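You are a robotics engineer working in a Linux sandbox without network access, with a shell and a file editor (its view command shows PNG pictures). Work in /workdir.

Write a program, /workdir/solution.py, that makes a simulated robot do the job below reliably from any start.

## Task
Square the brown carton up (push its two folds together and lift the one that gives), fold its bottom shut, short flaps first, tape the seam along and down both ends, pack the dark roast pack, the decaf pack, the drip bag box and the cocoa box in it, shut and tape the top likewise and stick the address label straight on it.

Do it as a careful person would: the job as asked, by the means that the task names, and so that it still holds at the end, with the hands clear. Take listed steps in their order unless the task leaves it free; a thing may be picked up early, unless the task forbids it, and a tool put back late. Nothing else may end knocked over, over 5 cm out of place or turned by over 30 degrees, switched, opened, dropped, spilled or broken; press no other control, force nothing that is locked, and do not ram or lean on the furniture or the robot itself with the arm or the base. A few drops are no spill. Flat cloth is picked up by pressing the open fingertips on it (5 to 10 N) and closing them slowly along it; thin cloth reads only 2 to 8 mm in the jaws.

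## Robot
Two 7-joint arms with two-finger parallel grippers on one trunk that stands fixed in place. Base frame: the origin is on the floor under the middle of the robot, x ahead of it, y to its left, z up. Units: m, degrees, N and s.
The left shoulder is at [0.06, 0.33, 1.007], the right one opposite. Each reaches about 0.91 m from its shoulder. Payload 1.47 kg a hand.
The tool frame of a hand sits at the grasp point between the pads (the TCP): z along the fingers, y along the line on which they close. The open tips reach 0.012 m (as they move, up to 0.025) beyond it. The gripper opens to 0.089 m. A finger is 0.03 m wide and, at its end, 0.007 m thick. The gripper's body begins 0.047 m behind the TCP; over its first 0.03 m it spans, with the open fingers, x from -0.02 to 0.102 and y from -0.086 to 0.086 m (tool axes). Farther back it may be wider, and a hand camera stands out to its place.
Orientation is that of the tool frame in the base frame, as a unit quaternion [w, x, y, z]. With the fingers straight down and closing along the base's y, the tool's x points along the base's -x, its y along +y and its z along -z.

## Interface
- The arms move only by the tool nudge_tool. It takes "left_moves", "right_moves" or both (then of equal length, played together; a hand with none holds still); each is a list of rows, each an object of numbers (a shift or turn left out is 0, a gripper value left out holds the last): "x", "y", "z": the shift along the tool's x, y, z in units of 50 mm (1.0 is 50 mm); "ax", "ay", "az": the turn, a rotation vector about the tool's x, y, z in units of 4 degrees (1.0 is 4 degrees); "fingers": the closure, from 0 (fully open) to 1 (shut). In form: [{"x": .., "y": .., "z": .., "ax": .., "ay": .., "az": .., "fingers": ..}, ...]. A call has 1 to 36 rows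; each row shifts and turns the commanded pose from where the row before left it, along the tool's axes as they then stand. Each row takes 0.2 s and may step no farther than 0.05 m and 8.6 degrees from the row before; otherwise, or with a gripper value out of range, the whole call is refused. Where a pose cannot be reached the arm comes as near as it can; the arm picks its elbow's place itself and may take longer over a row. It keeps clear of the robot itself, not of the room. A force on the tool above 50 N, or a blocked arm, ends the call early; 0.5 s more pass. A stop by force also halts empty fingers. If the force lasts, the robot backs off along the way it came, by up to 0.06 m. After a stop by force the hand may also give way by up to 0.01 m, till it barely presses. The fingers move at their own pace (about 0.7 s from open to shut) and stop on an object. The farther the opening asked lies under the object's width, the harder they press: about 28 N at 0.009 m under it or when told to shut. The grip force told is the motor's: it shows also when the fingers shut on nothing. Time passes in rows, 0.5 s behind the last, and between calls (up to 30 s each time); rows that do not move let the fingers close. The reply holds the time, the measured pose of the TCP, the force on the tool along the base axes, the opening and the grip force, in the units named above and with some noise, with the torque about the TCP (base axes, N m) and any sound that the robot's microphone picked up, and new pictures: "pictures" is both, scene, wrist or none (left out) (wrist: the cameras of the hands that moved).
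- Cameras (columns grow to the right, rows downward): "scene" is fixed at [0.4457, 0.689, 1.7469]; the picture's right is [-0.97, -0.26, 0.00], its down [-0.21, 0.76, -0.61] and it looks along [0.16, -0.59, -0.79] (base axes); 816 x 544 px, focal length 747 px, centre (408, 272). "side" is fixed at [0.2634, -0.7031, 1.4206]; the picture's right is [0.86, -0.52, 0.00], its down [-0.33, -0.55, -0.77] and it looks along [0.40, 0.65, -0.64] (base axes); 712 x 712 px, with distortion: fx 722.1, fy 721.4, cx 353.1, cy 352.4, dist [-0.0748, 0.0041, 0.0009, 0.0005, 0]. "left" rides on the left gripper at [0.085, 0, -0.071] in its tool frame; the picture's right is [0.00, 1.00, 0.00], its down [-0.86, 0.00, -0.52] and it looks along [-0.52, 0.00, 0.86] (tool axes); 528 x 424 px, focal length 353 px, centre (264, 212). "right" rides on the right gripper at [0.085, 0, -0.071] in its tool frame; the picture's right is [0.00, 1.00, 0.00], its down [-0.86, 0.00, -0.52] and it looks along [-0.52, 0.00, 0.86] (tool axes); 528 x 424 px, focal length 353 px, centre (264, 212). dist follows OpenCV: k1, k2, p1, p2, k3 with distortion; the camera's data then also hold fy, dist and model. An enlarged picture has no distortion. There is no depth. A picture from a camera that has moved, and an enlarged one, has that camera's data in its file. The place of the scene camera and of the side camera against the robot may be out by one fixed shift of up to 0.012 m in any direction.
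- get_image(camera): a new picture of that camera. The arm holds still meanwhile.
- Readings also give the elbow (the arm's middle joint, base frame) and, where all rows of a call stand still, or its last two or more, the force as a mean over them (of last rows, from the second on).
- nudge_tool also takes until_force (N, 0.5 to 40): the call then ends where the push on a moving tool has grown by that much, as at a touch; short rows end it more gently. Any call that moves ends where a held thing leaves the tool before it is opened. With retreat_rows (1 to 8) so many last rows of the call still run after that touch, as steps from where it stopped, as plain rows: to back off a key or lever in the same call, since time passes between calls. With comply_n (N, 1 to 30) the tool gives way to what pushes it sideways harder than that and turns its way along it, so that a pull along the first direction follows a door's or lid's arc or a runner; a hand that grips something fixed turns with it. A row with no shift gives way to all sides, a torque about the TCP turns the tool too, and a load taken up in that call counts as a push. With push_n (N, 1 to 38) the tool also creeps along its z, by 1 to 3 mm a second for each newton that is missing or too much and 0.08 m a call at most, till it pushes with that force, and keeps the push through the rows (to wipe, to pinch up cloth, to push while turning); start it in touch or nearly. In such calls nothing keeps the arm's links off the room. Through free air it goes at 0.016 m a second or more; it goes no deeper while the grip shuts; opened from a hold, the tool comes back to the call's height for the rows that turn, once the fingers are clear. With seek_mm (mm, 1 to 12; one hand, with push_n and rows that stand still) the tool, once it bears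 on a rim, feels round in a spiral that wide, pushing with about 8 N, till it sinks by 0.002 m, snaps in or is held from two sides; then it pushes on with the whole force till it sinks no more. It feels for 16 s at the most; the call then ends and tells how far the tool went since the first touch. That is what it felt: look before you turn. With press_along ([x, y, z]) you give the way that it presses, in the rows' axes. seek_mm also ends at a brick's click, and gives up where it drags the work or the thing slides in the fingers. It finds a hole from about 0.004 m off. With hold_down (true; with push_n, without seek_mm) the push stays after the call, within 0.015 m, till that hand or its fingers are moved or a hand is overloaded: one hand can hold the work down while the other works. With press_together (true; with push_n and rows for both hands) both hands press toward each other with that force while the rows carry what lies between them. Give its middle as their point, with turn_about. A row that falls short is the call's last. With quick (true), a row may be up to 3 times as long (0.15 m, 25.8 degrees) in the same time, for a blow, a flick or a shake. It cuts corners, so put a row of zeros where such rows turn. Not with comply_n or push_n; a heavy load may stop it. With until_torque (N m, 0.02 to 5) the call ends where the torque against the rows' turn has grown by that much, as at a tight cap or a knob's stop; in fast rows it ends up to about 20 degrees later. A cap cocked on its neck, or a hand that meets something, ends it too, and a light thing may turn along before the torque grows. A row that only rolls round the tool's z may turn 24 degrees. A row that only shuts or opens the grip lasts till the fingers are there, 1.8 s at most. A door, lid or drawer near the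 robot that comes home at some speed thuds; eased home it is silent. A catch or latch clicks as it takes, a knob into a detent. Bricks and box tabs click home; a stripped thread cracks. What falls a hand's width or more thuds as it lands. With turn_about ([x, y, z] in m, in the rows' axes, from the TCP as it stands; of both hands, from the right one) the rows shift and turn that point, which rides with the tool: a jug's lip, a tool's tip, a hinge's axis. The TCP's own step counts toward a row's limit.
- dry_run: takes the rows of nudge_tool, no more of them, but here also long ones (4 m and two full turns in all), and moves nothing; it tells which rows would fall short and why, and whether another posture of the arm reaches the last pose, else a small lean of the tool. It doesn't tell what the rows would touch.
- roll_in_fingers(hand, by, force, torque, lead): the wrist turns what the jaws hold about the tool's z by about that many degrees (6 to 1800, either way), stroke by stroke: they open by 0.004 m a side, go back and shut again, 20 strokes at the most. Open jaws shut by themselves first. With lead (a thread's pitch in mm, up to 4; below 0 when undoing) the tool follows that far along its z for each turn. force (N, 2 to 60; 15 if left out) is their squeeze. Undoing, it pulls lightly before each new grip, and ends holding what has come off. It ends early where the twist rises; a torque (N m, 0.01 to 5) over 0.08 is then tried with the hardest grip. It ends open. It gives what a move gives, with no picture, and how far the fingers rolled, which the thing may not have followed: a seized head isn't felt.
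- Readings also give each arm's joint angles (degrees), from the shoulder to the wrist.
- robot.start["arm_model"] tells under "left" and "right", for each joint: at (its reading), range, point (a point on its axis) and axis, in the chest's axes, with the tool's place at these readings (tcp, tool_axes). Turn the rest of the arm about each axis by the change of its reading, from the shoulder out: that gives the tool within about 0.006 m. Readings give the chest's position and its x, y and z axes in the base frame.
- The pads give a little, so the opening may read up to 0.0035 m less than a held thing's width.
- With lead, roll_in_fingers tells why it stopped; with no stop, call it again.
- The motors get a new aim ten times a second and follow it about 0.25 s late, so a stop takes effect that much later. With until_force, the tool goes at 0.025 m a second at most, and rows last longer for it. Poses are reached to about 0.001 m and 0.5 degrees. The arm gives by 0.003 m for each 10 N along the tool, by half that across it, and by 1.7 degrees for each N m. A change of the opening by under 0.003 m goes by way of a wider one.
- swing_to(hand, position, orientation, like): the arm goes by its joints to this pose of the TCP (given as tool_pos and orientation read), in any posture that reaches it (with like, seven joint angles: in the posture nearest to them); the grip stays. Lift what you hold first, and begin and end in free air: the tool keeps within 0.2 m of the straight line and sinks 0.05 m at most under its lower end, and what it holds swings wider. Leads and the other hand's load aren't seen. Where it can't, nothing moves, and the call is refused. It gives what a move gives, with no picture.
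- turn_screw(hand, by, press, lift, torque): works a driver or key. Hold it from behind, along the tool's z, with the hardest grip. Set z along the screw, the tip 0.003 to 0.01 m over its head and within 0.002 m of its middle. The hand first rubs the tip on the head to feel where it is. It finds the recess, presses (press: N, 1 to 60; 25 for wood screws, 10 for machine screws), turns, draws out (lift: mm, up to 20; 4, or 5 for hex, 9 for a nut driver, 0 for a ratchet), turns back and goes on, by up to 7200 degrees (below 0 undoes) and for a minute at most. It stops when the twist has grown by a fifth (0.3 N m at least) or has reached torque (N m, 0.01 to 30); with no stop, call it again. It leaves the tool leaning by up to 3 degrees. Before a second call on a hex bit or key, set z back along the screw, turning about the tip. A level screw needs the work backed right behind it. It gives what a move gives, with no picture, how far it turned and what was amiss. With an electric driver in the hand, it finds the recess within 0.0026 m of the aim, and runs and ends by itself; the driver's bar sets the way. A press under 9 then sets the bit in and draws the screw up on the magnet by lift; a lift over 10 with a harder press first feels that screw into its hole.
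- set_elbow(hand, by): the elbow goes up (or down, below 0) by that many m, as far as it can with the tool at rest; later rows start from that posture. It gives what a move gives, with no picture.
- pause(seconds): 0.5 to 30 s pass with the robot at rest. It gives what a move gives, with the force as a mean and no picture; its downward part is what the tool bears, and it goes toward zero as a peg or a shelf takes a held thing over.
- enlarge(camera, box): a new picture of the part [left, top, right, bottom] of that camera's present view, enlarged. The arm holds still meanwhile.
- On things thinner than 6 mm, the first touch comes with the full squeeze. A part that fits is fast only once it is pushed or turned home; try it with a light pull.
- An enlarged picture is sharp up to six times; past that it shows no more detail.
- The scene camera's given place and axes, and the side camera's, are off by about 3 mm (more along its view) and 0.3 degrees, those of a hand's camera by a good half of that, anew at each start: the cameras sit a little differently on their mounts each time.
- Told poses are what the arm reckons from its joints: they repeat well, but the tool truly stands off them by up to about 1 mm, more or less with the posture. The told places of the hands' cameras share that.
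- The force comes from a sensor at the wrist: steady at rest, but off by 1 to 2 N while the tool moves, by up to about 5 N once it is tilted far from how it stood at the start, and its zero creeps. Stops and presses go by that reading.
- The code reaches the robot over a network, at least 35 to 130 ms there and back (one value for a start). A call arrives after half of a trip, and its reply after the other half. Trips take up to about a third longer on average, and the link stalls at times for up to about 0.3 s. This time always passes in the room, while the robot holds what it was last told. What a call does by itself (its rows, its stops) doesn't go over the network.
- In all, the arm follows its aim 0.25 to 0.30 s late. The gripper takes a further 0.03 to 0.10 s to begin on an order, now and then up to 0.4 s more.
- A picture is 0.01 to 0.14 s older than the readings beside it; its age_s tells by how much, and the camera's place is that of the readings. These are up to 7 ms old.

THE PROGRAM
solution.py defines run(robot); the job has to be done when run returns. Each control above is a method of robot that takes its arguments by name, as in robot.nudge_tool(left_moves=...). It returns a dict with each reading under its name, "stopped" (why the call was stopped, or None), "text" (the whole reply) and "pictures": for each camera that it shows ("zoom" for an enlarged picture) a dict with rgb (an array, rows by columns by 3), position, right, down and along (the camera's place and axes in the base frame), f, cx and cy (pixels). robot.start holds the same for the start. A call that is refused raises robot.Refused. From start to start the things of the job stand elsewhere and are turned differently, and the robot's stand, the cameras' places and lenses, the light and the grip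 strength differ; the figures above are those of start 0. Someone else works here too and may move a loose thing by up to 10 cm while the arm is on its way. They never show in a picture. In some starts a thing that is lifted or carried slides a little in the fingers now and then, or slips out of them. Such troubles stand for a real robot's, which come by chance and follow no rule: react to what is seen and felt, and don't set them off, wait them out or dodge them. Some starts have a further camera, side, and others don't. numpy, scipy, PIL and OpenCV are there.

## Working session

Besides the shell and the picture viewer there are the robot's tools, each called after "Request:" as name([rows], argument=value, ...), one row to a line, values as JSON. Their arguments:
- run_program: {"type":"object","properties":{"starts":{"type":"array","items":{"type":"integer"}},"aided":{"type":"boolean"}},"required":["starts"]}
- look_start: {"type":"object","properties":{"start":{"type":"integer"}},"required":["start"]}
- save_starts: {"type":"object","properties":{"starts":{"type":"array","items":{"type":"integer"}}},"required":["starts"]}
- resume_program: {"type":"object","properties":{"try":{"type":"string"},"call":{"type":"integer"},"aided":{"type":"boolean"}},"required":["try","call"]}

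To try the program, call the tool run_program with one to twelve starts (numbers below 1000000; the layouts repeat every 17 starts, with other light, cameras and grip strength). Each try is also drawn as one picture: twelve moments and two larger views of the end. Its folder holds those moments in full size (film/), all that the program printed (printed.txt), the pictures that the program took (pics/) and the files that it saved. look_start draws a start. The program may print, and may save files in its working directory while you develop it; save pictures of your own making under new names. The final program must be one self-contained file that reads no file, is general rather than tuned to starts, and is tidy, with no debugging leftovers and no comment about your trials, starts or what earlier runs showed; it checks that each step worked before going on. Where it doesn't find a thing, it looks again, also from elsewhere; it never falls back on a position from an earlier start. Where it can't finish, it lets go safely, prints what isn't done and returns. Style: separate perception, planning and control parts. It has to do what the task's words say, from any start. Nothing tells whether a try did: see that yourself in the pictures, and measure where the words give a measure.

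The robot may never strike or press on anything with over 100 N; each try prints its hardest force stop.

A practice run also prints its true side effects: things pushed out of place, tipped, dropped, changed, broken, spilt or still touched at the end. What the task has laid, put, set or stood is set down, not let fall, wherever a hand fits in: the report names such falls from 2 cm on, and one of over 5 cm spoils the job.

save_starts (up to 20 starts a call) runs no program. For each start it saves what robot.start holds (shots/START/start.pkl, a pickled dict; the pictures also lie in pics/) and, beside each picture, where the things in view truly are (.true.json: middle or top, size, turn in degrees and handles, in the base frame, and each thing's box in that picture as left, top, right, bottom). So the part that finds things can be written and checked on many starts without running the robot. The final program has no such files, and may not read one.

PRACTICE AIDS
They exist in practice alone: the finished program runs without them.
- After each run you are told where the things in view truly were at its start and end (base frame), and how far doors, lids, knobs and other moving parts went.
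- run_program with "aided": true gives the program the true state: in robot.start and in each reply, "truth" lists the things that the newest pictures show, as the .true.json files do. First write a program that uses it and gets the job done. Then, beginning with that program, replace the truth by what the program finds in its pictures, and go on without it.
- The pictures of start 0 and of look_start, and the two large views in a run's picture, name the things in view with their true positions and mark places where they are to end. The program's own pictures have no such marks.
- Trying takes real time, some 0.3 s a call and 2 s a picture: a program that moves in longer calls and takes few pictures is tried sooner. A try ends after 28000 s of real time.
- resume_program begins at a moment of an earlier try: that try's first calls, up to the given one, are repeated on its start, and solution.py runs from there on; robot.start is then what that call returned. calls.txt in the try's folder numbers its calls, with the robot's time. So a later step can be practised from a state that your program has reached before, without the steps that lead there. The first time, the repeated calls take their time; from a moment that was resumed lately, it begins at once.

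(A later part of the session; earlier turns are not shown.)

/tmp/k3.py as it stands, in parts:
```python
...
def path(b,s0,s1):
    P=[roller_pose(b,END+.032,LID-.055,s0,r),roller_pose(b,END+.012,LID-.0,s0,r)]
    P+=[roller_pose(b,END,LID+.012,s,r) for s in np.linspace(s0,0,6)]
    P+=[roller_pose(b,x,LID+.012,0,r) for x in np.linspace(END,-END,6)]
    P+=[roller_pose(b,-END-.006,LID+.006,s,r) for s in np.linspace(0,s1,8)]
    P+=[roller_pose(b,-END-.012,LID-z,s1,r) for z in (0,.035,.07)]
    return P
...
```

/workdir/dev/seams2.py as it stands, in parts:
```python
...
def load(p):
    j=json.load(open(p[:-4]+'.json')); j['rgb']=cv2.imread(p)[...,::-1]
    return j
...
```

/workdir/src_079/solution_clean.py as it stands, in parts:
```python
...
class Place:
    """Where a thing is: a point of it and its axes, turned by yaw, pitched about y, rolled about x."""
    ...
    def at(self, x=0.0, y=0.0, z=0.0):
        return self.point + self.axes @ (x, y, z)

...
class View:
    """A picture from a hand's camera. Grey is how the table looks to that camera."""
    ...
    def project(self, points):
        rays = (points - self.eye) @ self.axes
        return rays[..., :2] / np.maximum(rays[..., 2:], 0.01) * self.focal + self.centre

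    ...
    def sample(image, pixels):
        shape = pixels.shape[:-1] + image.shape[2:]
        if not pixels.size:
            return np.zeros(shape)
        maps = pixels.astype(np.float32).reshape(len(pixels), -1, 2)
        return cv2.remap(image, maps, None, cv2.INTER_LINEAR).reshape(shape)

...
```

Request:
run_program(starts=[182,183,184,185,186,187,188,189,190,191,192,193])

```text
start 182: the program ran to its end; ended at 998 s after 521 calls; force stops 0; side effects: none; picture: runs/080_start182/film.png
truly, at the start (base frame, m): brown carton middle [0.64, -0.013, 0.742], turned -83.0 degrees; dark roast pack middle [0.645, 0.269, 0.762], turned -136.0 degrees; brown carton inside top [0.591, -0.019, 0.838], turned -83.0 degrees; decaf pack middle [0.637, -0.363, 0.762], turned 1.0 degrees; drip bag box middle [0.891, 0.17, 0.76], turned 95.0 degrees; cocoa box middle [0.747, -0.352, 0.761], turned 110.0 degrees; address label middle [0.772, 0.304, 0.815], turned -86.0 degrees; brown carton left bottom flap middle [0.539, -0.01, 0.749], turned to 0.0 degrees (shut 90.0, open 0.0); brown carton front bottom flap middle [0.537, -0.026, 0.742], turned to 0.0 degrees (shut 90.0, open 0.0); brown carton left wall middle [0.638, 0.002, 0.749], turned to 2.0 degrees (shut 90.0, open 0.0)
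truly, at the end (base frame, m): brown carton middle [0.675, 0.039, 0.797], turned -42.0 degrees; dark roast pack middle [0.57, 0.002, 0.769], turned 138.0 degrees; brown carton inside top [0.61, -0.033, 0.748], turned -42.0 degrees; decaf pack middle [0.654, -0.071, 0.769], turned 138.0 degrees; drip bag box middle [0.576, -0.004, 0.811], turned 138.0 degrees; cocoa box middle [0.643, -0.062, 0.812], turned -42.0 degrees; address label middle [0.642, -0.003, 0.855], turned -132.0 degrees; brown carton back top flap middle [0.582, -0.073, 0.853], turned to 90.0 degrees (shut 90.0, open 0.0); brown carton back wall middle [0.55, -0.109, 0.797], turned to 91.9 degrees (shut 90.0, open 0.0); brown carton right top flap middle [0.659, -0.078, 0.849], turned to 89.8 degrees (shut 90.0, open 0.0); brown carton left top flap middle [0.566, 0.009, 0.849], turned to 89.8 degrees (shut 90.0, open 0.0); brown carton left wall middle [0.529, 0.039, 0.797], turned to 88.1 degrees (shut 90.0, open 0.0); brown carton front top flap middle [0.642, 0.003, 0.853], turned to 90.1 degrees (shut 90.0, open 0.0); brown carton right wall middle [0.696, -0.11, 0.797], turned to 88.1 degrees (shut 90.0, open 0.0); brown carton back bottom flap middle [0.582, -0.073, 0.742], turned to 90.0 degrees (shut 90.0, open 0.0)
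truly, parts that move: brown carton left bottom flap turns from 90 (shut) to 0 (open) degrees: 0 at the start, 0 to 96.9 on the way, 89.8 at the end; brown carton front bottom flap turns from 90 (shut) to 0 (open) degrees: 0 at the start, 0 to 90.2 on the way, 90 at the end; brown carton left wall turns from 90 (shut) to 0 (open) degrees: 2 at the start, 2 to 135 on the way, 88.1 at the end; brown carton back bottom flap turns from 90 (shut) to 0 (open) degrees: 0 at the start, -1.5 to 90.3 on the way, 90 at the end; brown carton right bottom flap turns from 90 (shut) to 0 (open) degrees: -0 at the start, -0 to 97.8 on the way, 89.8 at the end; brown carton right wall turns from 90 (shut) to 0 (open) degrees: 2 at the start, 2 to 135 on the way, 88.1 at the end; brown carton back wall turns from 90 (shut) to 0 (open) degrees: 178 at the start, 45 to 178 on the way, 91.9 at the end; brown carton right top flap turns from 90 (shut) to 0 (open) degrees: -0 at the start, -0.5 to 96.8 on the way, 89.8 at the end
While packing the drip bag box: it cannot be reached.
The carton is packed, taped and labelled.

start 183: the program ran to its end; ended at 947 s after 473 calls; force stops 0; side effects: none; picture: runs/080_start183/film.png
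truly, at the start (base frame, m): brown carton middle [0.68, 0.035, 0.742], turned -90.0 degrees; dark roast pack middle [0.539, 0.235, 0.762], turned 117.0 degrees; brown carton inside top [0.63, 0.035, 0.838], turned -90.0 degrees; decaf pack middle [0.585, -0.332, 0.762], turned -2.0 degrees; drip bag box middle [0.591, 0.359, 0.76], turned -90.0 degrees; cocoa box middle [0.71, -0.332, 0.761], turned 2.0 degrees; address label middle [0.678, 0.335, 0.815], turned -90.0 degrees; brown carton back bottom flap middle [0.576, -0.155, 0.752], turned to 0.0 degrees (shut 90.0, open 0.0); brown carton right bottom flap middle [0.58, -0.17, 0.745], turned to -0.0 degrees (shut 90.0, open 0.0); brown carton left bottom flap middle [0.58, 0.05, 0.749], turned to 0.0 degrees (shut 90.0, open 0.0); brown carton front bottom flap middle [0.576, 0.035, 0.742], turned to 0.0 degrees (shut 90.0, open 0.0); label feeder middle [0.706, 0.335, 0.777], turned -90.0 degrees
truly, at the end (base frame, m): brown carton middle [0.673, 0.04, 0.797], turned -41.0 degrees; dark roast pack middle [0.567, 0.002, 0.769], turned 139.0 degrees; brown carton inside top [0.609, -0.033, 0.748], turned -41.0 degrees; decaf pack middle [0.657, -0.072, 0.769], turned 139.0 degrees; drip bag box middle [0.574, -0.003, 0.811], turned 139.0 degrees; cocoa box middle [0.646, -0.063, 0.812], turned 140.0 degrees; address label middle [0.641, -0.001, 0.855], turned -130.0 degrees; brown carton back top flap middle [0.581, -0.073, 0.853], turned to 90.0 degrees (shut 90.0, open 0.0); brown carton back wall middle [0.55, -0.109, 0.797], turned to 91.6 degrees (shut 90.0, open 0.0); brown carton right top flap middle [0.658, -0.077, 0.849], turned to 89.8 degrees (shut 90.0, open 0.0); brown carton left top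 flap middle [0.564, 0.008, 0.849], turned to 89.8 degrees (shut 90.0, open 0.0); brown carton left wall middle [0.526, 0.039, 0.797], turned to 88.4 degrees (shut 90.0, open 0.0); label feeder middle [0.706, 0.335, 0.777], turned -90.0 degrees; brown carton front top flap middle [0.641, 0.004, 0.853], turned to 90.0 degrees (shut 90.0, open 0.0); brown carton right wall middle [0.696, -0.108, 0.797], turned to 88.4 degrees (shut 90.0, open 0.0); brown carton back bottom flap middle [0.581, -0.073, 0.742], turned to 90.0 degrees (shut 90.0, open 0.0)
truly, parts that move: brown carton back bottom flap turns from 90 (shut) to 0 (open) degrees: 0 at the start, 0 to 90.3 on the way, 90 at the end; brown carton right bottom flap turns from 90 (shut) to 0 (open) degrees: -0 at the start, -0 to 96.6 on the way, 89.8 at the end; brown carton left bottom flap turns from 90 (shut) to 0 (open) degrees: 0 at the start, -0.3 to 96.2 on the way, 89.8 at the end; brown carton front bottom flap turns from 90 (shut) to 0 (open) degrees: 0 at the start, -0.1 to 90.3 on the way, 90 at the end; brown carton right wall turns from 90 (shut) to 0 (open) degrees: 2 at the start, 2 to 133.3 on the way, 88.4 at the end; brown carton back wall turns from 90 (shut) to 0 (open) degrees: 178 at the start, 46.7 to 178 on the way, 91.6 at the end; brown carton right top flap turns from 90 (shut) to 0 (open) degrees: -0 at the start, -0.5 to 96.1 on the way, 89.8 at the end; brown carton back top flap turns from 90 (shut) to 0 (open) degrees: 0 at the start, -0.3 to 90.3 on the way, 90 at the end
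The carton is packed, taped and labelled.

start 184: the program ran to its end; ended at 908 s after 459 calls; force stops 0; side effects: none; picture: runs/080_start184/film.png
truly, at the start (base frame, m): brown carton middle [0.683, -0.067, 0.742], turned -99.0 degrees; dark roast pack middle [0.584, 0.134, 0.762], turned -53.0 degrees; brown carton inside top [0.634, -0.06, 0.838], turned -99.0 degrees; decaf pack middle [0.597, -0.432, 0.762], turned 10.0 degrees; drip bag box middle [0.727, 0.116, 0.76], turned 1.0 degrees; cocoa box middle [0.752, -0.43, 0.761], turned 143.0 degrees; address label middle [0.736, 0.27, 0.815], turned -118.0 degrees; brown carton back bottom flap middle [0.55, -0.239, 0.752], turned to 0.0 degrees (shut 90.0, open 0.0); brown carton right bottom flap middle [0.552, -0.254, 0.745], turned to -0.0 degrees (shut 90.0, open 0.0); brown carton front bottom flap middle [0.58, -0.051, 0.742], turned to 0.0 degrees (shut 90.0, open 0.0); brown carton left bottom flap middle [0.586, -0.037, 0.749], turned to 0.0 degrees (shut 90.0, open 0.0); brown carton back wall middle [0.653, -0.255, 0.752], turned to 178.0 degrees (shut 90.0, open 0.0); brown carton right wall middle [0.651, -0.27, 0.745], turned to 2.0 degrees (shut 90.0, open 0.0); brown carton left wall middle [0.685, -0.052, 0.749], turned to 2.0 degrees (shut 90.0, open 0.0)
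truly, at the end (base frame, m): brown carton middle [0.676, 0.033, 0.797], turned -41.0 degrees; dark roast pack middle [0.571, -0.003, 0.769], turned -41.0 degrees; brown carton inside top [0.612, -0.04, 0.748], turned -41.0 degrees; decaf pack middle [0.659, -0.079, 0.769], turned 139.0 degrees; drip bag box middle [0.578, -0.009, 0.811], turned -41.0 degrees; cocoa box middle [0.648, -0.069, 0.812], turned -41.0 degrees; address label middle [0.639, -0.006, 0.855], turned -131.0 degrees; brown carton back top flap middle [0.582, -0.078, 0.853], turned to 90.0 degrees (shut 90.0, open 0.0); brown carton back wall middle [0.55, -0.114, 0.797], turned to 90.8 degrees (shut 90.0, open 0.0); brown carton right top flap middle [0.661, -0.083, 0.849], turned to 89.8 degrees (shut 90.0, open 0.0); brown carton left top flap middle [0.566, 0.002, 0.849], turned to 89.8 degrees (shut 90.0, open 0.0); brown carton left wall middle [0.529, 0.033, 0.797], turned to 89.2 degrees (shut 90.0, open 0.0); brown carton right wall middle [0.697, -0.115, 0.797], turned to 89.2 degrees (shut 90.0, open 0.0); brown carton front top flap middle [0.644, -0.003, 0.853], turned to 90.1 degrees (shut 90.0, open 0.0); brown carton back bottom flap middle [0.582, -0.078, 0.742], turned to 90.0 degrees (shut 90.0, open 0.0); label feeder middle [0.761, 0.256, 0.777], turned -118.0 degrees
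truly, parts that move: brown carton back bottom flap turns from 90 (shut) to 0 (open) degrees: 0 at the start, -0.2 to 90.3 on the way, 90 at the end; brown carton right bottom flap turns from 90 (shut) to 0 (open) degrees: -0 at the start, -0 to 97.9 on the way, 89.8 at the end; brown carton front bottom flap turns from 90 (shut) to 0 (open) degrees: 0 at the start, -0.3 to 90.2 on the way, 90 at the end; brown carton left bottom flap turns from 90 (shut) to 0 (open) degrees: 0 at the start, 0 to 97.3 on the way, 89.8 at the end; brown carton back wall turns from 90 (shut) to 0 (open) degrees: 178 at the start, 45 to 178 on the way, 90.8 at the end; brown carton right wall turns from 90 (shut) to 0 (open) degrees: 2 at the start, 2 to 135 on the way, 89.2 at the end; brown carton left wall turns from 90 (shut) to 0 (open) degrees: 2 at the start, 2 to 135 on the way, 89.2 at the end; brown carton left top flap turns from 90 (shut) to 0 (open) degrees: 0 at the start, 0 to 97 on the way, 89.8 at the end
The carton is packed, taped and labelled.

start 185: the program ran to its end; ended at 863 s after 463 calls; force stops 0; side effects: none; picture: runs/080_start185/film.png
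truly, at the start (base frame, m): brown carton middle [0.647, 0.043, 0.742], turned -91.0 degrees; dark roast pack middle [0.567, 0.209, 0.762], turned -4.0 degrees; brown carton inside top [0.597, 0.043, 0.838], turned -91.0 degrees; decaf pack middle [0.584, -0.319, 0.762], turned 175.0 degrees; drip bag box middle [0.604, 0.36, 0.76], turned 147.0 degrees; cocoa box middle [0.762, -0.336, 0.761], turned -10.0 degrees; address label middle [0.786, 0.304, 0.815], turned -75.0 degrees; brown carton back bottom flap middle [0.541, -0.146, 0.752], turned to 0.0 degrees (shut 90.0, open 0.0); brown carton right bottom flap middle [0.545, -0.161, 0.745], turned to -0.0 degrees (shut 90.0, open 0.0); brown carton left bottom flap middle [0.547, 0.059, 0.749], turned to 0.0 degrees (shut 90.0, open 0.0); brown carton front bottom flap middle [0.543, 0.044, 0.742], turned to 0.0 degrees (shut 90.0, open 0.0); brown carton back wall middle [0.645, -0.147, 0.752], turned to 178.0 degrees (shut 90.0, open 0.0); brown carton right wall middle [0.645, -0.162, 0.745], turned to 2.0 degrees (shut 90.0, open 0.0); brown carton left wall middle [0.647, 0.058, 0.749], turned to 2.0 degrees (shut 90.0, open 0.0); brown carton back top flap middle [0.749, -0.148, 0.752], turned to 0.0 degrees (shut 90.0, open 0.0); brown carton right top flap middle [0.745, -0.163, 0.745], turned to -0.0 degrees (shut 90.0, open 0.0)
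truly, at the end (base frame, m): brown carton middle [0.679, 0.036, 0.797], turned -42.0 degrees; dark roast pack middle [0.574, 0.004, 0.769], turned -41.0 degrees; brown carton inside top [0.614, -0.035, 0.748], turned -42.0 degrees; decaf pack middle [0.661, -0.073, 0.769], turned -41.0 degrees; drip bag box middle [0.581, -0.001, 0.811], turned 140.0 degrees; cocoa box middle [0.652, -0.064, 0.812], turned 139.0 degrees; address label middle [0.645, -0.002, 0.855], turned -132.0 degrees; brown carton back top flap middle [0.584, -0.074, 0.853], turned to 89.9 degrees (shut 90.0, open 0.0); brown carton back wall middle [0.552, -0.11, 0.797], turned to 91.3 degrees (shut 90.0, open 0.0); brown carton right top flap middle [0.662, -0.08, 0.849], turned to 89.9 degrees (shut 90.0, open 0.0); brown carton left top flap middle [0.569, 0.007, 0.849], turned to 89.9 degrees (shut 90.0, open 0.0); brown carton left wall middle [0.532, 0.038, 0.797], turned to 88.7 degrees (shut 90.0, open 0.0); brown carton right wall middle [0.698, -0.112, 0.797], turned to 88.7 degrees (shut 90.0, open 0.0); brown carton front top flap middle [0.646, 0.001, 0.853], turned to 90.1 degrees (shut 90.0, open 0.0); brown carton back bottom flap middle [0.584, -0.074, 0.742], turned to 90.0 degrees (shut 90.0, open 0.0)
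truly, parts that move: brown carton back bottom flap turns from 90 (shut) to 0 (open) degrees: 0 at the start, 0 to 90.3 on the way, 90 at the end; brown carton right bottom flap turns from 90 (shut) to 0 (open) degrees: -0 at the start, -0 to 97.4 on the way, 89.8 at the end; brown carton left bottom flap turns from 90 (shut) to 0 (open) degrees: 0 at the start, 0 to 97.6 on the way, 89.8 at the end; brown carton front bottom flap turns from 90 (shut) to 0 (open) degrees: 0 at the start, 0 to 90.2 on the way, 90 at the end; brown carton back wall turns from 90 (shut) to 0 (open) degrees: 178 at the start, 45.5 to 178 on the way, 91.3 at the end; brown carton right wall turns from 90 (shut) to 0 (open) degrees: 2 at the start, 2 to 134.5 on the way, 88.7 at the end; brown carton left wall turns from 90 (shut) to 0 (open) degrees: 2 at the start, 2 to 134.5 on the way, 88.7 at the end; brown carton back top flap turns from 90 (shut) to 0 (open) degrees: 0 at the start, -0.3 to 90.3 on the way, 89.9 at the end
While packing the cocoa box: it has slipped out of the fingers.
The carton is packed, taped and labelled.

start 186: the program ran to its end; ended at 877 s after 471 calls; force stops 0; side effects: none; picture: runs/080_start186/film.png
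truly, at the start (base frame, m): brown carton middle [0.678, -0.035, 0.742], turned -94.0 degrees; dark roast pack middle [0.615, 0.31, 0.762], turned -143.0 degrees; brown carton inside top [0.629, -0.032, 0.838], turned -94.0 degrees; decaf pack middle [0.641, -0.402, 0.762], turned -14.0 degrees; drip bag box middle [0.726, 0.149, 0.76], turned 110.0 degrees; cocoa box middle [0.858, -0.316, 0.761], turned -26.0 degrees; address label middle [0.729, 0.314, 0.815], turned -97.0 degrees; brown carton back bottom flap middle [0.562, -0.217, 0.752], turned to 0.0 degrees (shut 90.0, open 0.0); brown carton right bottom flap middle [0.564, -0.233, 0.745], turned to -0.0 degrees (shut 90.0, open 0.0); brown carton back wall middle [0.665, -0.225, 0.752], turned to 178.0 degrees (shut 90.0, open 0.0); brown carton right wall middle [0.664, -0.24, 0.745], turned to 2.0 degrees (shut 90.0, open 0.0); brown carton back top flap middle [0.769, -0.232, 0.752], turned to 0.0 degrees (shut 90.0, open 0.0); brown carton right top flap middle [0.764, -0.247, 0.745], turned to -0.0 degrees (shut 90.0, open 0.0); brown carton front bottom flap middle [0.575, -0.028, 0.742], turned to 0.0 degrees (shut 90.0, open 0.0); brown carton left bottom flap middle [0.58, -0.013, 0.749], turned to 0.0 degrees (shut 90.0, open 0.0); brown carton left wall middle [0.679, -0.02, 0.749], turned to 2.0 degrees (shut 90.0, open 0.0)
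truly, at the end (base frame, m): brown carton middle [0.674, 0.039, 0.797], turned -42.0 degrees; dark roast pack middle [0.569, -0.001, 0.769], turned 138.0 degrees; brown carton inside top [0.609, -0.033, 0.748], turned -42.0 degrees; decaf pack middle [0.654, -0.073, 0.769], turned 139.0 degrees; drip bag box middle [0.574, -0.005, 0.811], turned -42.0 degrees; cocoa box middle [0.642, -0.065, 0.812], turned 138.0 degrees; address label middle [0.638, 0.0, 0.855], turned -132.0 degrees; brown carton back top flap middle [0.58, -0.072, 0.853], turned to 90.0 degrees (shut 90.0, open 0.0); brown carton back wall middle [0.548, -0.108, 0.797], turned to 91.6 degrees (shut 90.0, open 0.0); brown carton right top flap middle [0.658, -0.078, 0.849], turned to 89.8 degrees (shut 90.0, open 0.0); brown carton left top flap middle [0.565, 0.009, 0.849], turned to 89.8 degrees (shut 90.0, open 0.0); brown carton left wall middle [0.528, 0.04, 0.797], turned to 88.4 degrees (shut 90.0, open 0.0); brown carton right wall middle [0.694, -0.11, 0.797], turned to 88.4 degrees (shut 90.0, open 0.0); brown carton front top flap middle [0.642, 0.003, 0.853], turned to 90.1 degrees (shut 90.0, open 0.0); brown carton back bottom flap middle [0.58, -0.072, 0.742], turned to 90.0 degrees (shut 90.0, open 0.0); label feeder middle [0.757, 0.311, 0.777], turned -97.0 degrees
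truly, parts that move: brown carton back bottom flap turns from 90 (shut) to 0 (open) degrees: 0 at the start, 0 to 90.3 on the way, 90 at the end; brown carton right bottom flap turns from 90 (shut) to 0 (open) degrees: -0 at the start, -0 to 97.4 on the way, 89.8 at the end; brown carton back wall turns from 90 (shut) to 0 (open) degrees: 178 at the start, 47.2 to 178 on the way, 91.6 at the end; brown carton right wall turns from 90 (shut) to 0 (open) degrees: 2 at the start, 2 to 132.8 on the way, 88.4 at the end; brown carton back top flap turns from 90 (shut) to 0 (open) degrees: 0 at the start, -1.1 to 90.3 on the way, 90 at the end; brown carton right top flap turns from 90 (shut) to 0 (open) degrees: -0 at the start, -0.7 to 96.4 on the way, 89.8 at the end; brown carton front bottom flap turns from 90 (shut) to 0 (open) degrees: 0 at the start, -0.3 to 90.2 on the way, 90 at the end; brown carton left bottom flap turns from 90 (shut) to 0 (open) degrees: 0 at the start, -0.1 to 96.9 on the way, 89.8 at the end
The carton is packed, taped and labelled.

start 187: the program ran to its end; ended at 935 s after 497 calls; force stops 0; side effects: none; picture: runs/080_start187/film.png
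truly, at the start (base frame, m): brown carton middle [0.651, -0.057, 0.742], turned -100.0 degrees; dark roast pack middle [0.549, 0.25, 0.762], turned -173.0 degrees; brown carton inside top [0.602, -0.049, 0.838], turned -100.0 degrees; decaf pack middle [0.603, -0.402, 0.762], turned -12.0 degrees; drip bag box middle [0.665, 0.134, 0.76], turned -173.0 degrees; cocoa box middle [0.793, -0.38, 0.761], turned -6.0 degrees; address label middle [0.654, 0.247, 0.815], turned -86.0 degrees; brown carton back bottom flap middle [0.517, -0.227, 0.752], turned to 0.0 degrees (shut 90.0, open 0.0); brown carton back wall middle [0.62, -0.245, 0.752], turned to 178.0 degrees (shut 90.0, open 0.0); brown carton back top flap middle [0.722, -0.262, 0.752], turned to 0.0 degrees (shut 90.0, open 0.0); brown carton front bottom flap middle [0.549, -0.04, 0.742], turned to 0.0 degrees (shut 90.0, open 0.0); brown carton left bottom flap middle [0.555, -0.026, 0.749], turned to 0.0 degrees (shut 90.0, open 0.0); brown carton left wall middle [0.653, -0.042, 0.749], turned to 2.0 degrees (shut 90.0, open 0.0); brown carton front top flap middle [0.753, -0.074, 0.742], turned to 0.0 degrees (shut 90.0, open 0.0); brown carton left top flap middle [0.752, -0.059, 0.749], turned to 0.0 degrees (shut 90.0, open 0.0); red tape gun middle [0.737, -0.593, 0.769], turned 11.0 degrees
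truly, at the end (base frame, m): brown carton middle [0.673, 0.009, 0.797], turned -41.0 degrees; dark roast pack middle [0.565, -0.026, 0.769], turned 139.0 degrees; brown carton inside top [0.609, -0.063, 0.748], turned -41.0 degrees; decaf pack middle [0.656, -0.102, 0.769], turned 139.0 degrees; drip bag box middle [0.572, -0.031, 0.811], turned 139.0 degrees; cocoa box middle [0.645, -0.093, 0.812], turned 139.0 degrees; address label middle [0.638, -0.03, 0.855], turned -131.0 degrees; brown carton back top flap middle [0.579, -0.102, 0.853], turned to 90.0 degrees (shut 90.0, open 0.0); brown carton back wall middle [0.547, -0.138, 0.797], turned to 91.1 degrees (shut 90.0, open 0.0); brown carton left top flap middle [0.563, -0.022, 0.849], turned to 89.8 degrees (shut 90.0, open 0.0); label feeder middle [0.682, 0.249, 0.777], turned -86.0 degrees; brown carton front top flap middle [0.641, -0.027, 0.853], turned to 90.1 degrees (shut 90.0, open 0.0); brown carton right wall middle [0.694, -0.138, 0.797], turned to 88.9 degrees (shut 90.0, open 0.0); brown carton back bottom flap middle [0.579, -0.102, 0.742], turned to 90.0 degrees (shut 90.0, open 0.0); brown carton left wall middle [0.526, 0.009, 0.797], turned to 88.9 degrees (shut 90.0, open 0.0); brown carton left bottom flap middle [0.563, -0.022, 0.745], turned to 89.8 degrees (shut 90.0, open 0.0)
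truly, parts that move: brown carton back bottom flap turns from 90 (shut) to 0 (open) degrees: 0 at the start, 0 to 90.2 on the way, 90 at the end; brown carton back wall turns from 90 (shut) to 0 (open) degrees: 178 at the start, 45 to 178 on the way, 91.1 at the end; brown carton back top flap turns from 90 (shut) to 0 (open) degrees: 0 at the start, -0.9 to 90.2 on the way, 90 at the end; brown carton front bottom flap turns from 90 (shut) to 0 (open) degrees: 0 at the start, 0 to 90.2 on the way, 90 at the end; brown carton left bottom flap turns from 90 (shut) to 0 (open) degrees: 0 at the start, 0 to 95.1 on the way, 89.8 at the end; brown carton left wall turns from 90 (shut) to 0 (open) degrees: 2 at the start, 2 to 135 on the way, 88.9 at the end; brown carton front top flap turns from 90 (shut) to 0 (open) degrees: 0 at the start, -1.1 to 90.2 on the way, 90.1 at the end; brown carton left top flap turns from 90 (shut) to 0 (open) degrees: 0 at the start, 0 to 95.9 on the way, 89.8 at the end
While squaring the carton up: the fold has slipped off the fingertips.
The carton is packed, taped and labelled.

start 188: the program ran to its end; ended at 864 s after 450 calls; force stops 0; side effects: none; picture: runs/080_start188/film.png
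truly, at the start (base frame, m): brown carton middle [0.68, 0.035, 0.742], turned -90.0 degrees; dark roast pack middle [0.588, 0.385, 0.762], turned -69.0 degrees; brown carton inside top [0.63, 0.035, 0.838], turned -90.0 degrees; decaf pack middle [0.585, -0.332, 0.762], turned -2.0 degrees; drip bag box middle [0.543, 0.261, 0.76], turned -33.0 degrees; cocoa box middle [0.693, -0.322, 0.761], turned -1.0 degrees; address label middle [0.678, 0.335, 0.815], turned -90.0 degrees; brown carton back bottom flap middle [0.576, -0.155, 0.752], turned to 0.0 degrees (shut 90.0, open 0.0); brown carton right bottom flap middle [0.58, -0.17, 0.745], turned to -0.0 degrees (shut 90.0, open 0.0); brown carton front bottom flap middle [0.576, 0.035, 0.742], turned to 0.0 degrees (shut 90.0, open 0.0); brown carton left bottom flap middle [0.58, 0.05, 0.749], turned to 0.0 degrees (shut 90.0, open 0.0); brown carton back wall middle [0.68, -0.155, 0.752], turned to 178.0 degrees (shut 90.0, open 0.0)
truly, at the end (base frame, m): brown carton middle [0.679, 0.033, 0.797], turned -42.0 degrees; dark roast pack middle [0.573, -0.005, 0.769], turned 137.0 degrees; brown carton inside top [0.614, -0.039, 0.748], turned -42.0 degrees; drip bag box middle [0.581, -0.011, 0.811], turned -42.0 degrees; cocoa box middle [0.651, -0.072, 0.812], turned 138.0 degrees; address label middle [0.642, -0.007, 0.855], turned -132.0 degrees; brown carton back top flap middle [0.585, -0.078, 0.853], turned to 90.0 degrees (shut 90.0, open 0.0); brown carton back wall middle [0.553, -0.113, 0.797], turned to 91.4 degrees (shut 90.0, open 0.0); brown carton left top flap middle [0.569, 0.003, 0.849], turned to 89.8 degrees (shut 90.0, open 0.0); brown carton left wall middle [0.533, 0.035, 0.797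], turned to 88.6 degrees (shut 90.0, open 0.0); label feeder middle [0.706, 0.335, 0.777], turned -90.0 degrees; brown carton right wall middle [0.699, -0.115, 0.797], turned to 88.6 degrees (shut 90.0, open 0.0); brown carton front top flap middle [0.647, -0.003, 0.853], turned to 90.1 degrees (shut 90.0, open 0.0); brown carton back bottom flap middle [0.585, -0.078, 0.742], turned to 90.0 degrees (shut 90.0, open 0.0); red tape gun middle [0.693, -0.46, 0.769], turned 10.0 degrees
truly, parts that move: brown carton back bottom flap turns from 90 (shut) to 0 (open) degrees: 0 at the start, 0 to 90.3 on the way, 90 at the end; brown carton right bottom flap turns from 90 (shut) to 0 (open) degrees: -0 at the start, -0 to 97.7 on the way, 89.8 at the end; brown carton front bottom flap turns from 90 (shut) to 0 (open) degrees: 0 at the start, 0 to 90.2 on the way, 90 at the end; brown carton left bottom flap turns from 90 (shut) to 0 (open) degrees: 0 at the start, -0.1 to 97 on the way, 89.8 at the end; brown carton back wall turns from 90 (shut) to 0 (open) degrees: 178 at the start, 45.7 to 178 on the way, 91.4 at the end; brown carton back top flap turns from 90 (shut) to 0 (open) degrees: 0 at the start, -0.8 to 90.3 on the way, 90 at the end; brown carton right wall turns from 90 (shut) to 0 (open) degrees: 2 at the start, 2 to 94.4 on the way, 88.6 at the end; brown carton right top flap turns from 90 (shut) to 0 (open) degrees: -0 at the start, -0.7 to 96.7 on the way, 89.8 at the end
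The carton is packed, taped and labelled.

start 189: the program ran to its end; ended at 880 s after 461 calls; force stops 0; side effects: none; picture: runs/080_start189/film.png
truly, at the start (base frame, m): brown carton middle [0.68, -0.015, 0.742], turned -90.0 degrees; dark roast pack middle [0.54, 0.241, 0.762], turned -98.0 degrees; brown carton inside top [0.63, -0.015, 0.838], turned -90.0 degrees; decaf pack middle [0.585, -0.382, 0.762], turned -2.0 degrees; drip bag box middle [0.715, 0.162, 0.76], turned -3.0 degrees; cocoa box middle [0.741, -0.373, 0.761], turned -12.0 degrees; address label middle [0.678, 0.285, 0.815], turned -90.0 degrees; brown carton back bottom flap middle [0.576, -0.205, 0.752], turned to 0.0 degrees (shut 90.0, open 0.0); brown carton right bottom flap middle [0.58, -0.22, 0.745], turned to -0.0 degrees (shut 90.0, open 0.0); brown carton back wall middle [0.68, -0.205, 0.752], turned to 178.0 degrees (shut 90.0, open 0.0); brown carton front bottom flap middle [0.576, -0.015, 0.742], turned to 0.0 degrees (shut 90.0, open 0.0); brown carton left bottom flap middle [0.58, 0.0, 0.749], turned to 0.0 degrees (shut 90.0, open 0.0); brown carton right wall middle [0.68, -0.22, 0.745], turned to 2.0 degrees (shut 90.0, open 0.0)
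truly, at the end (base frame, m): brown carton middle [0.677, 0.036, 0.797], turned -41.0 degrees; dark roast pack middle [0.572, -0.002, 0.769], turned -41.0 degrees; brown carton inside top [0.613, -0.037, 0.748], turned -41.0 degrees; decaf pack middle [0.658, -0.078, 0.769], turned 139.0 degrees; drip bag box middle [0.58, -0.007, 0.811], turned -41.0 degrees; cocoa box middle [0.651, -0.07, 0.812], turned 139.0 degrees; address label middle [0.643, -0.004, 0.855], turned -131.0 degrees; brown carton back top flap middle [0.585, -0.077, 0.853], turned to 90.0 degrees (shut 90.0, open 0.0); brown carton back wall middle [0.553, -0.113, 0.797], turned to 91.6 degrees (shut 90.0, open 0.0); brown carton right top flap middle [0.662, -0.082, 0.849], turned to 89.8 degrees (shut 90.0, open 0.0); brown carton left top flap middle [0.568, 0.004, 0.849], turned to 89.8 degrees (shut 90.0, open 0.0); brown carton left wall middle [0.531, 0.034, 0.797], turned to 88.4 degrees (shut 90.0, open 0.0); label feeder middle [0.706, 0.285, 0.777], turned -90.0 degrees; brown carton right wall middle [0.699, -0.112, 0.797], turned to 88.4 degrees (shut 90.0, open 0.0); brown carton front top flap middle [0.645, -0.001, 0.853], turned to 90.0 degrees (shut 90.0, open 0.0); brown carton back bottom flap middle [0.585, -0.077, 0.742], turned to 90.0 degrees (shut 90.0, open 0.0)
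truly, parts that move: brown carton back bottom flap turns from 90 (shut) to 0 (open) degrees: 0 at the start, -0.9 to 90.3 on the way, 90 at the end; brown carton right bottom flap turns from 90 (shut) to 0 (open) degrees: -0 at the start, -0 to 96.8 on the way, 89.8 at the end; brown carton back wall turns from 90 (shut) to 0 (open) degrees: 178 at the start, 45.4 to 178 on the way, 91.6 at the end; brown carton front bottom flap turns from 90 (shut) to 0 (open) degrees: 0 at the start, 0 to 90.2 on the way, 90 at the end; brown carton left bottom flap turns from 90 (shut) to 0 (open) degrees: 0 at the start, 0 to 96.7 on the way, 89.8 at the end; brown carton right wall turns from 90 (shut) to 0 (open) degrees: 2 at the start, 2 to 134.6 on the way, 88.4 at the end; brown carton left wall turns from 90 (shut) to 0 (open) degrees: 2 at the start, 2 to 134.6 on the way, 88.4 at the end; brown carton left top flap turns from 90 (shut) to 0 (open) degrees: 0 at the start, 0 to 96.4 on the way, 89.8 at the end
The carton is packed, taped and labelled.

start 190: the program ran to its end; ended at 908 s after 465 calls; force stops 0; side effects: none; picture: runs/080_start190/film.png
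truly, at the start (base frame, m): brown carton middle [0.648, 0.022, 0.742], turned -88.0 degrees; dark roast pack middle [0.567, 0.272, 0.762], turned -90.0 degrees; brown carton inside top [0.598, 0.02, 0.838], turned -88.0 degrees; decaf pack middle [0.601, -0.317, 0.762], turned -10.0 degrees; drip bag box middle [0.706, 0.206, 0.76], turned -176.0 degrees; cocoa box middle [0.77, -0.325, 0.761], turned -153.0 degrees; address label middle [0.642, 0.326, 0.815], turned -90.0 degrees; brown carton back bottom flap middle [0.551, -0.172, 0.752], turned to 0.0 degrees (shut 90.0, open 0.0); brown carton right bottom flap middle [0.555, -0.187, 0.745], turned to -0.0 degrees (shut 90.0, open 0.0); brown carton front bottom flap middle [0.544, 0.018, 0.742], turned to 0.0 degrees (shut 90.0, open 0.0); brown carton left bottom flap middle [0.547, 0.033, 0.749], turned to 0.0 degrees (shut 90.0, open 0.0); label feeder middle [0.67, 0.325, 0.777], turned -90.0 degrees; brown carton back wall middle [0.654, -0.168, 0.752], turned to 178.0 degrees (shut 90.0, open 0.0); brown carton right wall middle [0.655, -0.183, 0.745], turned to 2.0 degrees (shut 90.0, open 0.0)
truly, at the end (base frame, m): brown carton middle [0.677, 0.037, 0.797], turned -41.0 degrees; dark roast pack middle [0.573, 0.001, 0.769], turned -41.0 degrees; brown carton inside top [0.613, -0.036, 0.748], turned -41.0 degrees; decaf pack middle [0.661, -0.074, 0.769], turned 139.0 degrees; drip bag box middle [0.579, -0.004, 0.811], turned 139.0 degrees; cocoa box middle [0.65, -0.066, 0.812], turned -41.0 degrees; address label middle [0.642, -0.001, 0.855], turned -131.0 degrees; brown carton back top flap middle [0.585, -0.076, 0.853], turned to 89.9 degrees (shut 90.0, open 0.0); brown carton back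 wall middle [0.553, -0.112, 0.797], turned to 91.9 degrees (shut 90.0, open 0.0); label feeder middle [0.67, 0.325, 0.777], turned -90.0 degrees; brown carton right top flap middle [0.662, -0.081, 0.849], turned to 89.9 degrees (shut 90.0, open 0.0); brown carton left top flap middle [0.568, 0.006, 0.849], turned to 89.9 degrees (shut 90.0, open 0.0); brown carton left wall middle [0.531, 0.036, 0.797], turned to 88.1 degrees (shut 90.0, open 0.0); brown carton right wall middle [0.699, -0.112, 0.797], turned to 88.1 degrees (shut 90.0, open 0.0); brown carton front top flap middle [0.645, 0.001, 0.853], turned to 90.1 degrees (shut 90.0, open 0.0); brown carton back bottom flap middle [0.585, -0.076, 0.742], turned to 90.0 degrees (shut 90.0, open 0.0)
truly, parts that move: brown carton back bottom flap turns from 90 (shut) to 0 (open) degrees: 0 at the start, -1.5 to 90.3 on the way, 90 at the end; brown carton right bottom flap turns from 90 (shut) to 0 (open) degrees: -0 at the start, -0 to 96.5 on the way, 89.8 at the end; brown carton front bottom flap turns from 90 (shut) to 0 (open) degrees: 0 at the start, -0.1 to 90.2 on the way, 90 at the end; brown carton left bottom flap turns from 90 (shut) to 0 (open) degrees: 0 at the start, -0.3 to 97.3 on the way, 89.8 at the end; brown carton back wall turns from 90 (shut) to 0 (open) degrees: 178 at the start, 46.3 to 178 on the way, 91.9 at the end; brown carton right wall turns from 90 (shut) to 0 (open) degrees: 2 at the start, 2 to 133.7 on the way, 88.1 at the end; brown carton right top flap turns from 90 (shut) to 0 (open) degrees: -0 at the start, -0 to 96.4 on the way, 89.9 at the end; brown carton back top flap turns from 90 (shut) to 0 (open) degrees: 0 at the start, -0.9 to 90.3 on the way, 89.9 at the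 end
The carton is packed, taped and labelled.

start 191: the program ran to its end; ended at 914 s after 473 calls; force stops 0; side effects: none; picture: runs/080_start191/film.png
truly, at the start (base frame, m): brown carton middle [0.694, 0.093, 0.742], turned -105.0 degrees; dark roast pack middle [0.621, 0.399, 0.762], turned -149.0 degrees; brown carton inside top [0.646, 0.106, 0.838], turned -105.0 degrees; decaf pack middle [0.562, -0.261, 0.762], turned 10.0 degrees; drip bag box middle [0.694, 0.271, 0.76], turned -3.0 degrees; cocoa box middle [0.763, -0.271, 0.761], turned -11.0 degrees; address label middle [0.758, 0.415, 0.815], turned -120.0 degrees; brown carton back bottom flap middle [0.546, -0.064, 0.752], turned to 0.0 degrees (shut 90.0, open 0.0); brown carton right bottom flap middle [0.545, -0.08, 0.745], turned to -0.0 degrees (shut 90.0, open 0.0); brown carton back wall middle [0.646, -0.09, 0.752], turned to 178.0 degrees (shut 90.0, open 0.0); brown carton right wall middle [0.642, -0.105, 0.745], turned to 2.0 degrees (shut 90.0, open 0.0)
truly, at the end (base frame, m): brown carton middle [0.675, 0.037, 0.797], turned -41.0 degrees; dark roast pack middle [0.569, -0.001, 0.769], turned 139.0 degrees; brown carton inside top [0.612, -0.036, 0.748], turned -41.0 degrees; decaf pack middle [0.656, -0.075, 0.769], turned 140.0 degrees; drip bag box middle [0.574, -0.005, 0.811], turned -41.0 degrees; cocoa box middle [0.646, -0.067, 0.812], turned 139.0 degrees; address label middle [0.64, -0.001, 0.855], turned -130.0 degrees; brown carton back top flap middle [0.581, -0.074, 0.853], turned to 90.0 degrees (shut 90.0, open 0.0); brown carton back wall middle [0.549, -0.11, 0.797], turned to 90.4 degrees (shut 90.0, open 0.0);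 brown carton right top flap middle [0.66, -0.079, 0.849], turned to 89.8 degrees (shut 90.0, open 0.0); brown carton left top flap middle [0.564, 0.005, 0.849], turned to 89.8 degrees (shut 90.0, open 0.0); brown carton left wall middle [0.528, 0.037, 0.797], turned to 89.6 degrees (shut 90.0, open 0.0); brown carton right wall middle [0.696, -0.11, 0.797], turned to 89.6 degrees (shut 90.0, open 0.0); brown carton front top flap middle [0.644, 0.001, 0.853], turned to 90.1 degrees (shut 90.0, open 0.0); brown carton back bottom flap middle [0.581, -0.074, 0.742], turned to 90.0 degrees (shut 90.0, open 0.0)
truly, parts that move: brown carton back bottom flap turns from 90 (shut) to 0 (open) degrees: 0 at the start, 0 to 90.3 on the way, 90 at the end; brown carton right bottom flap turns from 90 (shut) to 0 (open) degrees: -0 at the start, -0 to 96.7 on the way, 89.8 at the end; brown carton back wall turns from 90 (shut) to 0 (open) degrees: 178 at the start, 45 to 178 on the way, 90.4 at the end; brown carton right wall turns from 90 (shut) to 0 (open) degrees: 2 at the start, 2 to 135 on the way, 89.6 at the end; brown carton right top flap turns from 90 (shut) to 0 (open) degrees: -0 at the start, -0.4 to 96.1 on the way, 89.8 at the end; brown carton back top flap turns from 90 (shut) to 0 (open) degrees: 0 at the start, -1 to 90.3 on the way, 90 at the end; brown carton front bottom flap turns from 90 (shut) to 0 (open) degrees: 0 at the start, 0 to 90.2 on the way, 90 at the end; brown carton left wall turns from 90 (shut) to 0 (open) degrees: 2 at the start, 2 to 135 on the way, 89.6 at the end
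While taping its top: it has slipped out of the fingers.
The carton is packed, taped and labelled.

start 192: the program ran to its end; ended at 994 s after 507 calls; force stops 0; side effects: none; picture: runs/080_start192/film.png
truly, at the start (base frame, m): brown carton middle [0.641, -0.076, 0.742], turned -97.0 degrees; dark roast pack middle [0.542, 0.22, 0.762], turned -98.0 degrees; brown carton inside top [0.592, -0.071, 0.838], turned -97.0 degrees; decaf pack middle [0.588, -0.423, 0.762], turned -7.0 degrees; drip bag box middle [0.798, 0.073, 0.76], turned 0.0 degrees; cocoa box middle [0.696, -0.443, 0.761], turned -1.0 degrees; address label middle [0.68, 0.266, 0.815], turned -86.0 degrees; brown carton back bottom flap middle [0.516, -0.253, 0.752], turned to 0.0 degrees (shut 90.0, open 0.0); brown carton right bottom flap middle [0.518, -0.269, 0.745], turned to -0.0 degrees (shut 90.0, open 0.0); brown carton back wall middle [0.619, -0.265, 0.752], turned to 178.0 degrees (shut 90.0, open 0.0); brown carton right wall middle [0.617, -0.28, 0.745], turned to 2.0 degrees (shut 90.0, open 0.0); brown carton front bottom flap middle [0.538, -0.065, 0.742], turned to 0.0 degrees (shut 90.0, open 0.0); brown carton left bottom flap middle [0.543, -0.05, 0.749], turned to 0.0 degrees (shut 90.0, open 0.0)
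truly, at the end (base frame, m): brown carton middle [0.675, 0.028, 0.797], turned -41.0 degrees; dark roast pack middle [0.57, -0.009, 0.769], turned -42.0 degrees; brown carton inside top [0.611, -0.045, 0.748], turned -41.0 degrees; decaf pack middle [0.656, -0.085, 0.769], turned 138.0 degrees; drip bag box middle [0.574, -0.014, 0.811], turned -41.0 degrees; cocoa box middle [0.647, -0.077, 0.812], turned 138.0 degrees; address label middle [0.64, -0.01, 0.855], turned -131.0 degrees; brown carton back top flap middle [0.581, -0.084, 0.853], turned to 89.9 degrees (shut 90.0, open 0.0); brown carton back wall middle [0.55, -0.12, 0.797], turned to 91.1 degrees (shut 90.0, open 0.0); brown carton right top flap middle [0.66, -0.089, 0.849], turned to 89.9 degrees (shut 90.0, open 0.0); brown carton left top flap middle [0.565, -0.004, 0.849], turned to 89.9 degrees (shut 90.0, open 0.0); brown carton left wall middle [0.528, 0.028, 0.797], turned to 88.9 degrees (shut 90.0, open 0.0); label feeder middle [0.708, 0.267, 0.777], turned -86.0 degrees; brown carton right wall middle [0.696, -0.12, 0.797], turned to 88.9 degrees (shut 90.0, open 0.0); brown carton front top flap middle [0.643, -0.009, 0.853], turned to 90.1 degrees (shut 90.0, open 0.0); brown carton back bottom flap middle [0.581, -0.084, 0.742], turned to 90.0 degrees (shut 90.0, open 0.0)
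truly, parts that move: brown carton back bottom flap turns from 90 (shut) to 0 (open) degrees: 0 at the start, 0 to 90.3 on the way, 90 at the end; brown carton right bottom flap turns from 90 (shut) to 0 (open) degrees: -0 at the start, -0 to 97.4 on the way, 89.8 at the end; brown carton back wall turns from 90 (shut) to 0 (open) degrees: 178 at the start, 45.4 to 178 on the way, 91.1 at the end; brown carton right wall turns from 90 (shut) to 0 (open) degrees: 2 at the start, 2 to 134.6 on the way, 88.9 at the end; brown carton front bottom flap turns from 90 (shut) to 0 (open) degrees: 0 at the start, 0 to 90.2 on the way, 90 at the end; brown carton left bottom flap turns from 90 (shut) to 0 (open) degrees: 0 at the start, 0 to 95.9 on the way, 89.8 at the end; brown carton right top flap turns from 90 (shut) to 0 (open) degrees: -0 at the start, -0.4 to 96.2 on the way, 89.9 at the end; brown carton back top flap turns from 90 (shut) to 0 (open) degrees: 0 at the start, -0.7 to 90.3 on the way, 89.9 at the end
While taping its top: the gun does not roll.
The carton is packed, taped and labelled.

start 193: the program ran to its end; ended at 935 s after 481 calls; force stops 0; side effects: none; picture: runs/080_start193/film.png
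truly, at the start (base frame, m): brown carton middle [0.68, -0.065, 0.742], turned -90.0 degrees; dark roast pack middle [0.547, 0.092, 0.762], turned 17.0 degrees; brown carton inside top [0.63, -0.065, 0.838], turned -90.0 degrees; decaf pack middle [0.585, -0.432, 0.762], turned -2.0 degrees; drip bag box middle [0.715, 0.112, 0.76], turned -3.0 degrees; cocoa box middle [0.71, -0.432, 0.761], turned 2.0 degrees; address label middle [0.678, 0.235, 0.815], turned -90.0 degrees; brown carton back bottom flap middle [0.576, -0.255, 0.752], turned to 0.0 degrees (shut 90.0, open 0.0); brown carton right bottom flap middle [0.58, -0.27, 0.745], turned to -0.0 degrees (shut 90.0, open 0.0); brown carton front bottom flap middle [0.576, -0.065, 0.742], turned to 0.0 degrees (shut 90.0, open 0.0); brown carton left bottom flap middle [0.58, -0.05, 0.749], turned to 0.0 degrees (shut 90.0, open 0.0); brown carton back wall middle [0.68, -0.255, 0.752], turned to 178.0 degrees (shut 90.0, open 0.0)
truly, at the end (base frame, m): brown carton middle [0.674, 0.001, 0.797], turned -42.0 degrees; dark roast pack middle [0.567, -0.036, 0.769], turned -41.0 degrees; brown carton inside top [0.609, -0.071, 0.748], turned -42.0 degrees; decaf pack middle [0.656, -0.112, 0.769], turned 139.0 degrees; drip bag box middle [0.574, -0.041, 0.811], turned -41.0 degrees; cocoa box middle [0.647, -0.104, 0.812], turned 138.0 degrees; address label middle [0.641, -0.037, 0.855], turned -131.0 degrees; brown carton back top flap middle [0.582, -0.111, 0.853], turned to 90.0 degrees (shut 90.0, open 0.0); brown carton back wall middle [0.55, -0.147, 0.797], turned to 92.0 degrees (shut 90.0, open 0.0); brown carton right top flap middle [0.658, -0.117, 0.849], turned to 89.9 degrees (shut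 90.0, open 0.0); brown carton left top flap middle [0.565, -0.03, 0.849], turned to 89.9 degrees (shut 90.0, open 0.0); brown carton front top flap middle [0.642, -0.035, 0.853], turned to 90.1 degrees (shut 90.0, open 0.0); brown carton right wall middle [0.695, -0.147, 0.797], turned to 88.0 degrees (shut 90.0, open 0.0); label feeder middle [0.706, 0.235, 0.777], turned -90.0 degrees; brown carton back bottom flap middle [0.582, -0.111, 0.742], turned to 90.0 degrees (shut 90.0, open 0.0); brown carton left wall middle [0.528, 0.001, 0.797], turned to 88.0 degrees (shut 90.0, open 0.0)
truly, parts that move: brown carton back bottom flap turns from 90 (shut) to 0 (open) degrees: 0 at the start, 0 to 90.3 on the way, 90 at the end; brown carton right bottom flap turns from 90 (shut) to 0 (open) degrees: -0 at the start, -0 to 97.1 on the way, 89.8 at the end; brown carton front bottom flap turns from 90 (shut) to 0 (open) degrees: 0 at the start, 0 to 90.2 on the way, 90 at the end; brown carton left bottom flap turns from 90 (shut) to 0 (open) degrees: 0 at the start, -0.2 to 98.3 on the way, 89.8 at the end; brown carton back wall turns from 90 (shut) to 0 (open) degrees: 178 at the start, 45.1 to 178 on the way, 92 at the end; brown carton left wall turns from 90 (shut) to 0 (open) degrees: 2 at the start, 2 to 134.9 on the way, 88 at the end; brown carton left top flap turns from 90 (shut) to 0 (open) degrees: 0 at the start, 0 to 96 on the way, 89.9 at the end; brown carton front top flap turns from 90 (shut) to 0 (open) degrees: 0 at the start, 0 to 90.2 on the way, 90.1 at the end
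The carton is packed, taped and labelled.
```

```bash
cd /workdir; python3 dev/seams.py; python3 dev/seams2.py 080_
cat > dev/endpics.py <<'EOF'
import glob,json,cv2,numpy as np,pickle,sys
sys.path.insert(0,'/workdir/src_079')
import solution_clean as S
out=pickle.load(open('dev/seams.pkl','rb'))
rows=[]
for d in sorted(glob.glob('runs/%s_start*'%sys.argv[1])):
    num=lambda p:int(p.split('/')[-1].split('_')[0])
    ps=sorted(glob.glob(d+'/pics/*.png'),key=num)
    name,four,greys,pt,yaw=[v for k,v in out.items() if d in k][-1]
    def view(p):
        j=json.load(open(p[:-4]+'.json')); j['rgb']=cv2.imread(p)[...,::-1]
        return S.View(j,S.FULL_WIDTH,greys['left' if 'left' in p else 'right'])
    inside=[]
    for p in ps:
        if num(p)<200 or not p.endswith('right.png'): continue
        j=json.load(open(p[:-4]+'.json'))
        if np.linalg.norm(np.subtract(j['position'],pt)[:2])<0.16 and j['position'][2]<1.12 and j['along'][2]<-0.75: inside.append(p)
    ims=[cv2.resize(cv2.imread(p)[:240,190:340],(110,176),interpolation=cv2.INTER_AREA) for p in (inside[0],inside[-1])]
    v=view([p for p in ps if p.endswith('left.png')][-1]); box=S.Place(pt,yaw)
    g=np.array([[box.at(x,y,S.LID) for x in np.linspace(-0.15,0.15,230)] for y in np.linspace(0.115,-0.115,176)])
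    a=v.sample(v.rgb,v.project(g)); im=np.clip(a/np.median(a)*105,0,255).astype(np.uint8)[...,::-1].copy()
    im=np.hstack(ims+[im]); cv2.putText(im,d[-3:],(3,16),0,0.5,(0,255,255),1); rows.append(im)
cv2.imwrite('v/ends.png',np.vstack([np.hstack(rows[i:i+3]) for i in range(0,12,3)]))
EOF
python3 dev/endpics.py 080
```

```text
174
```

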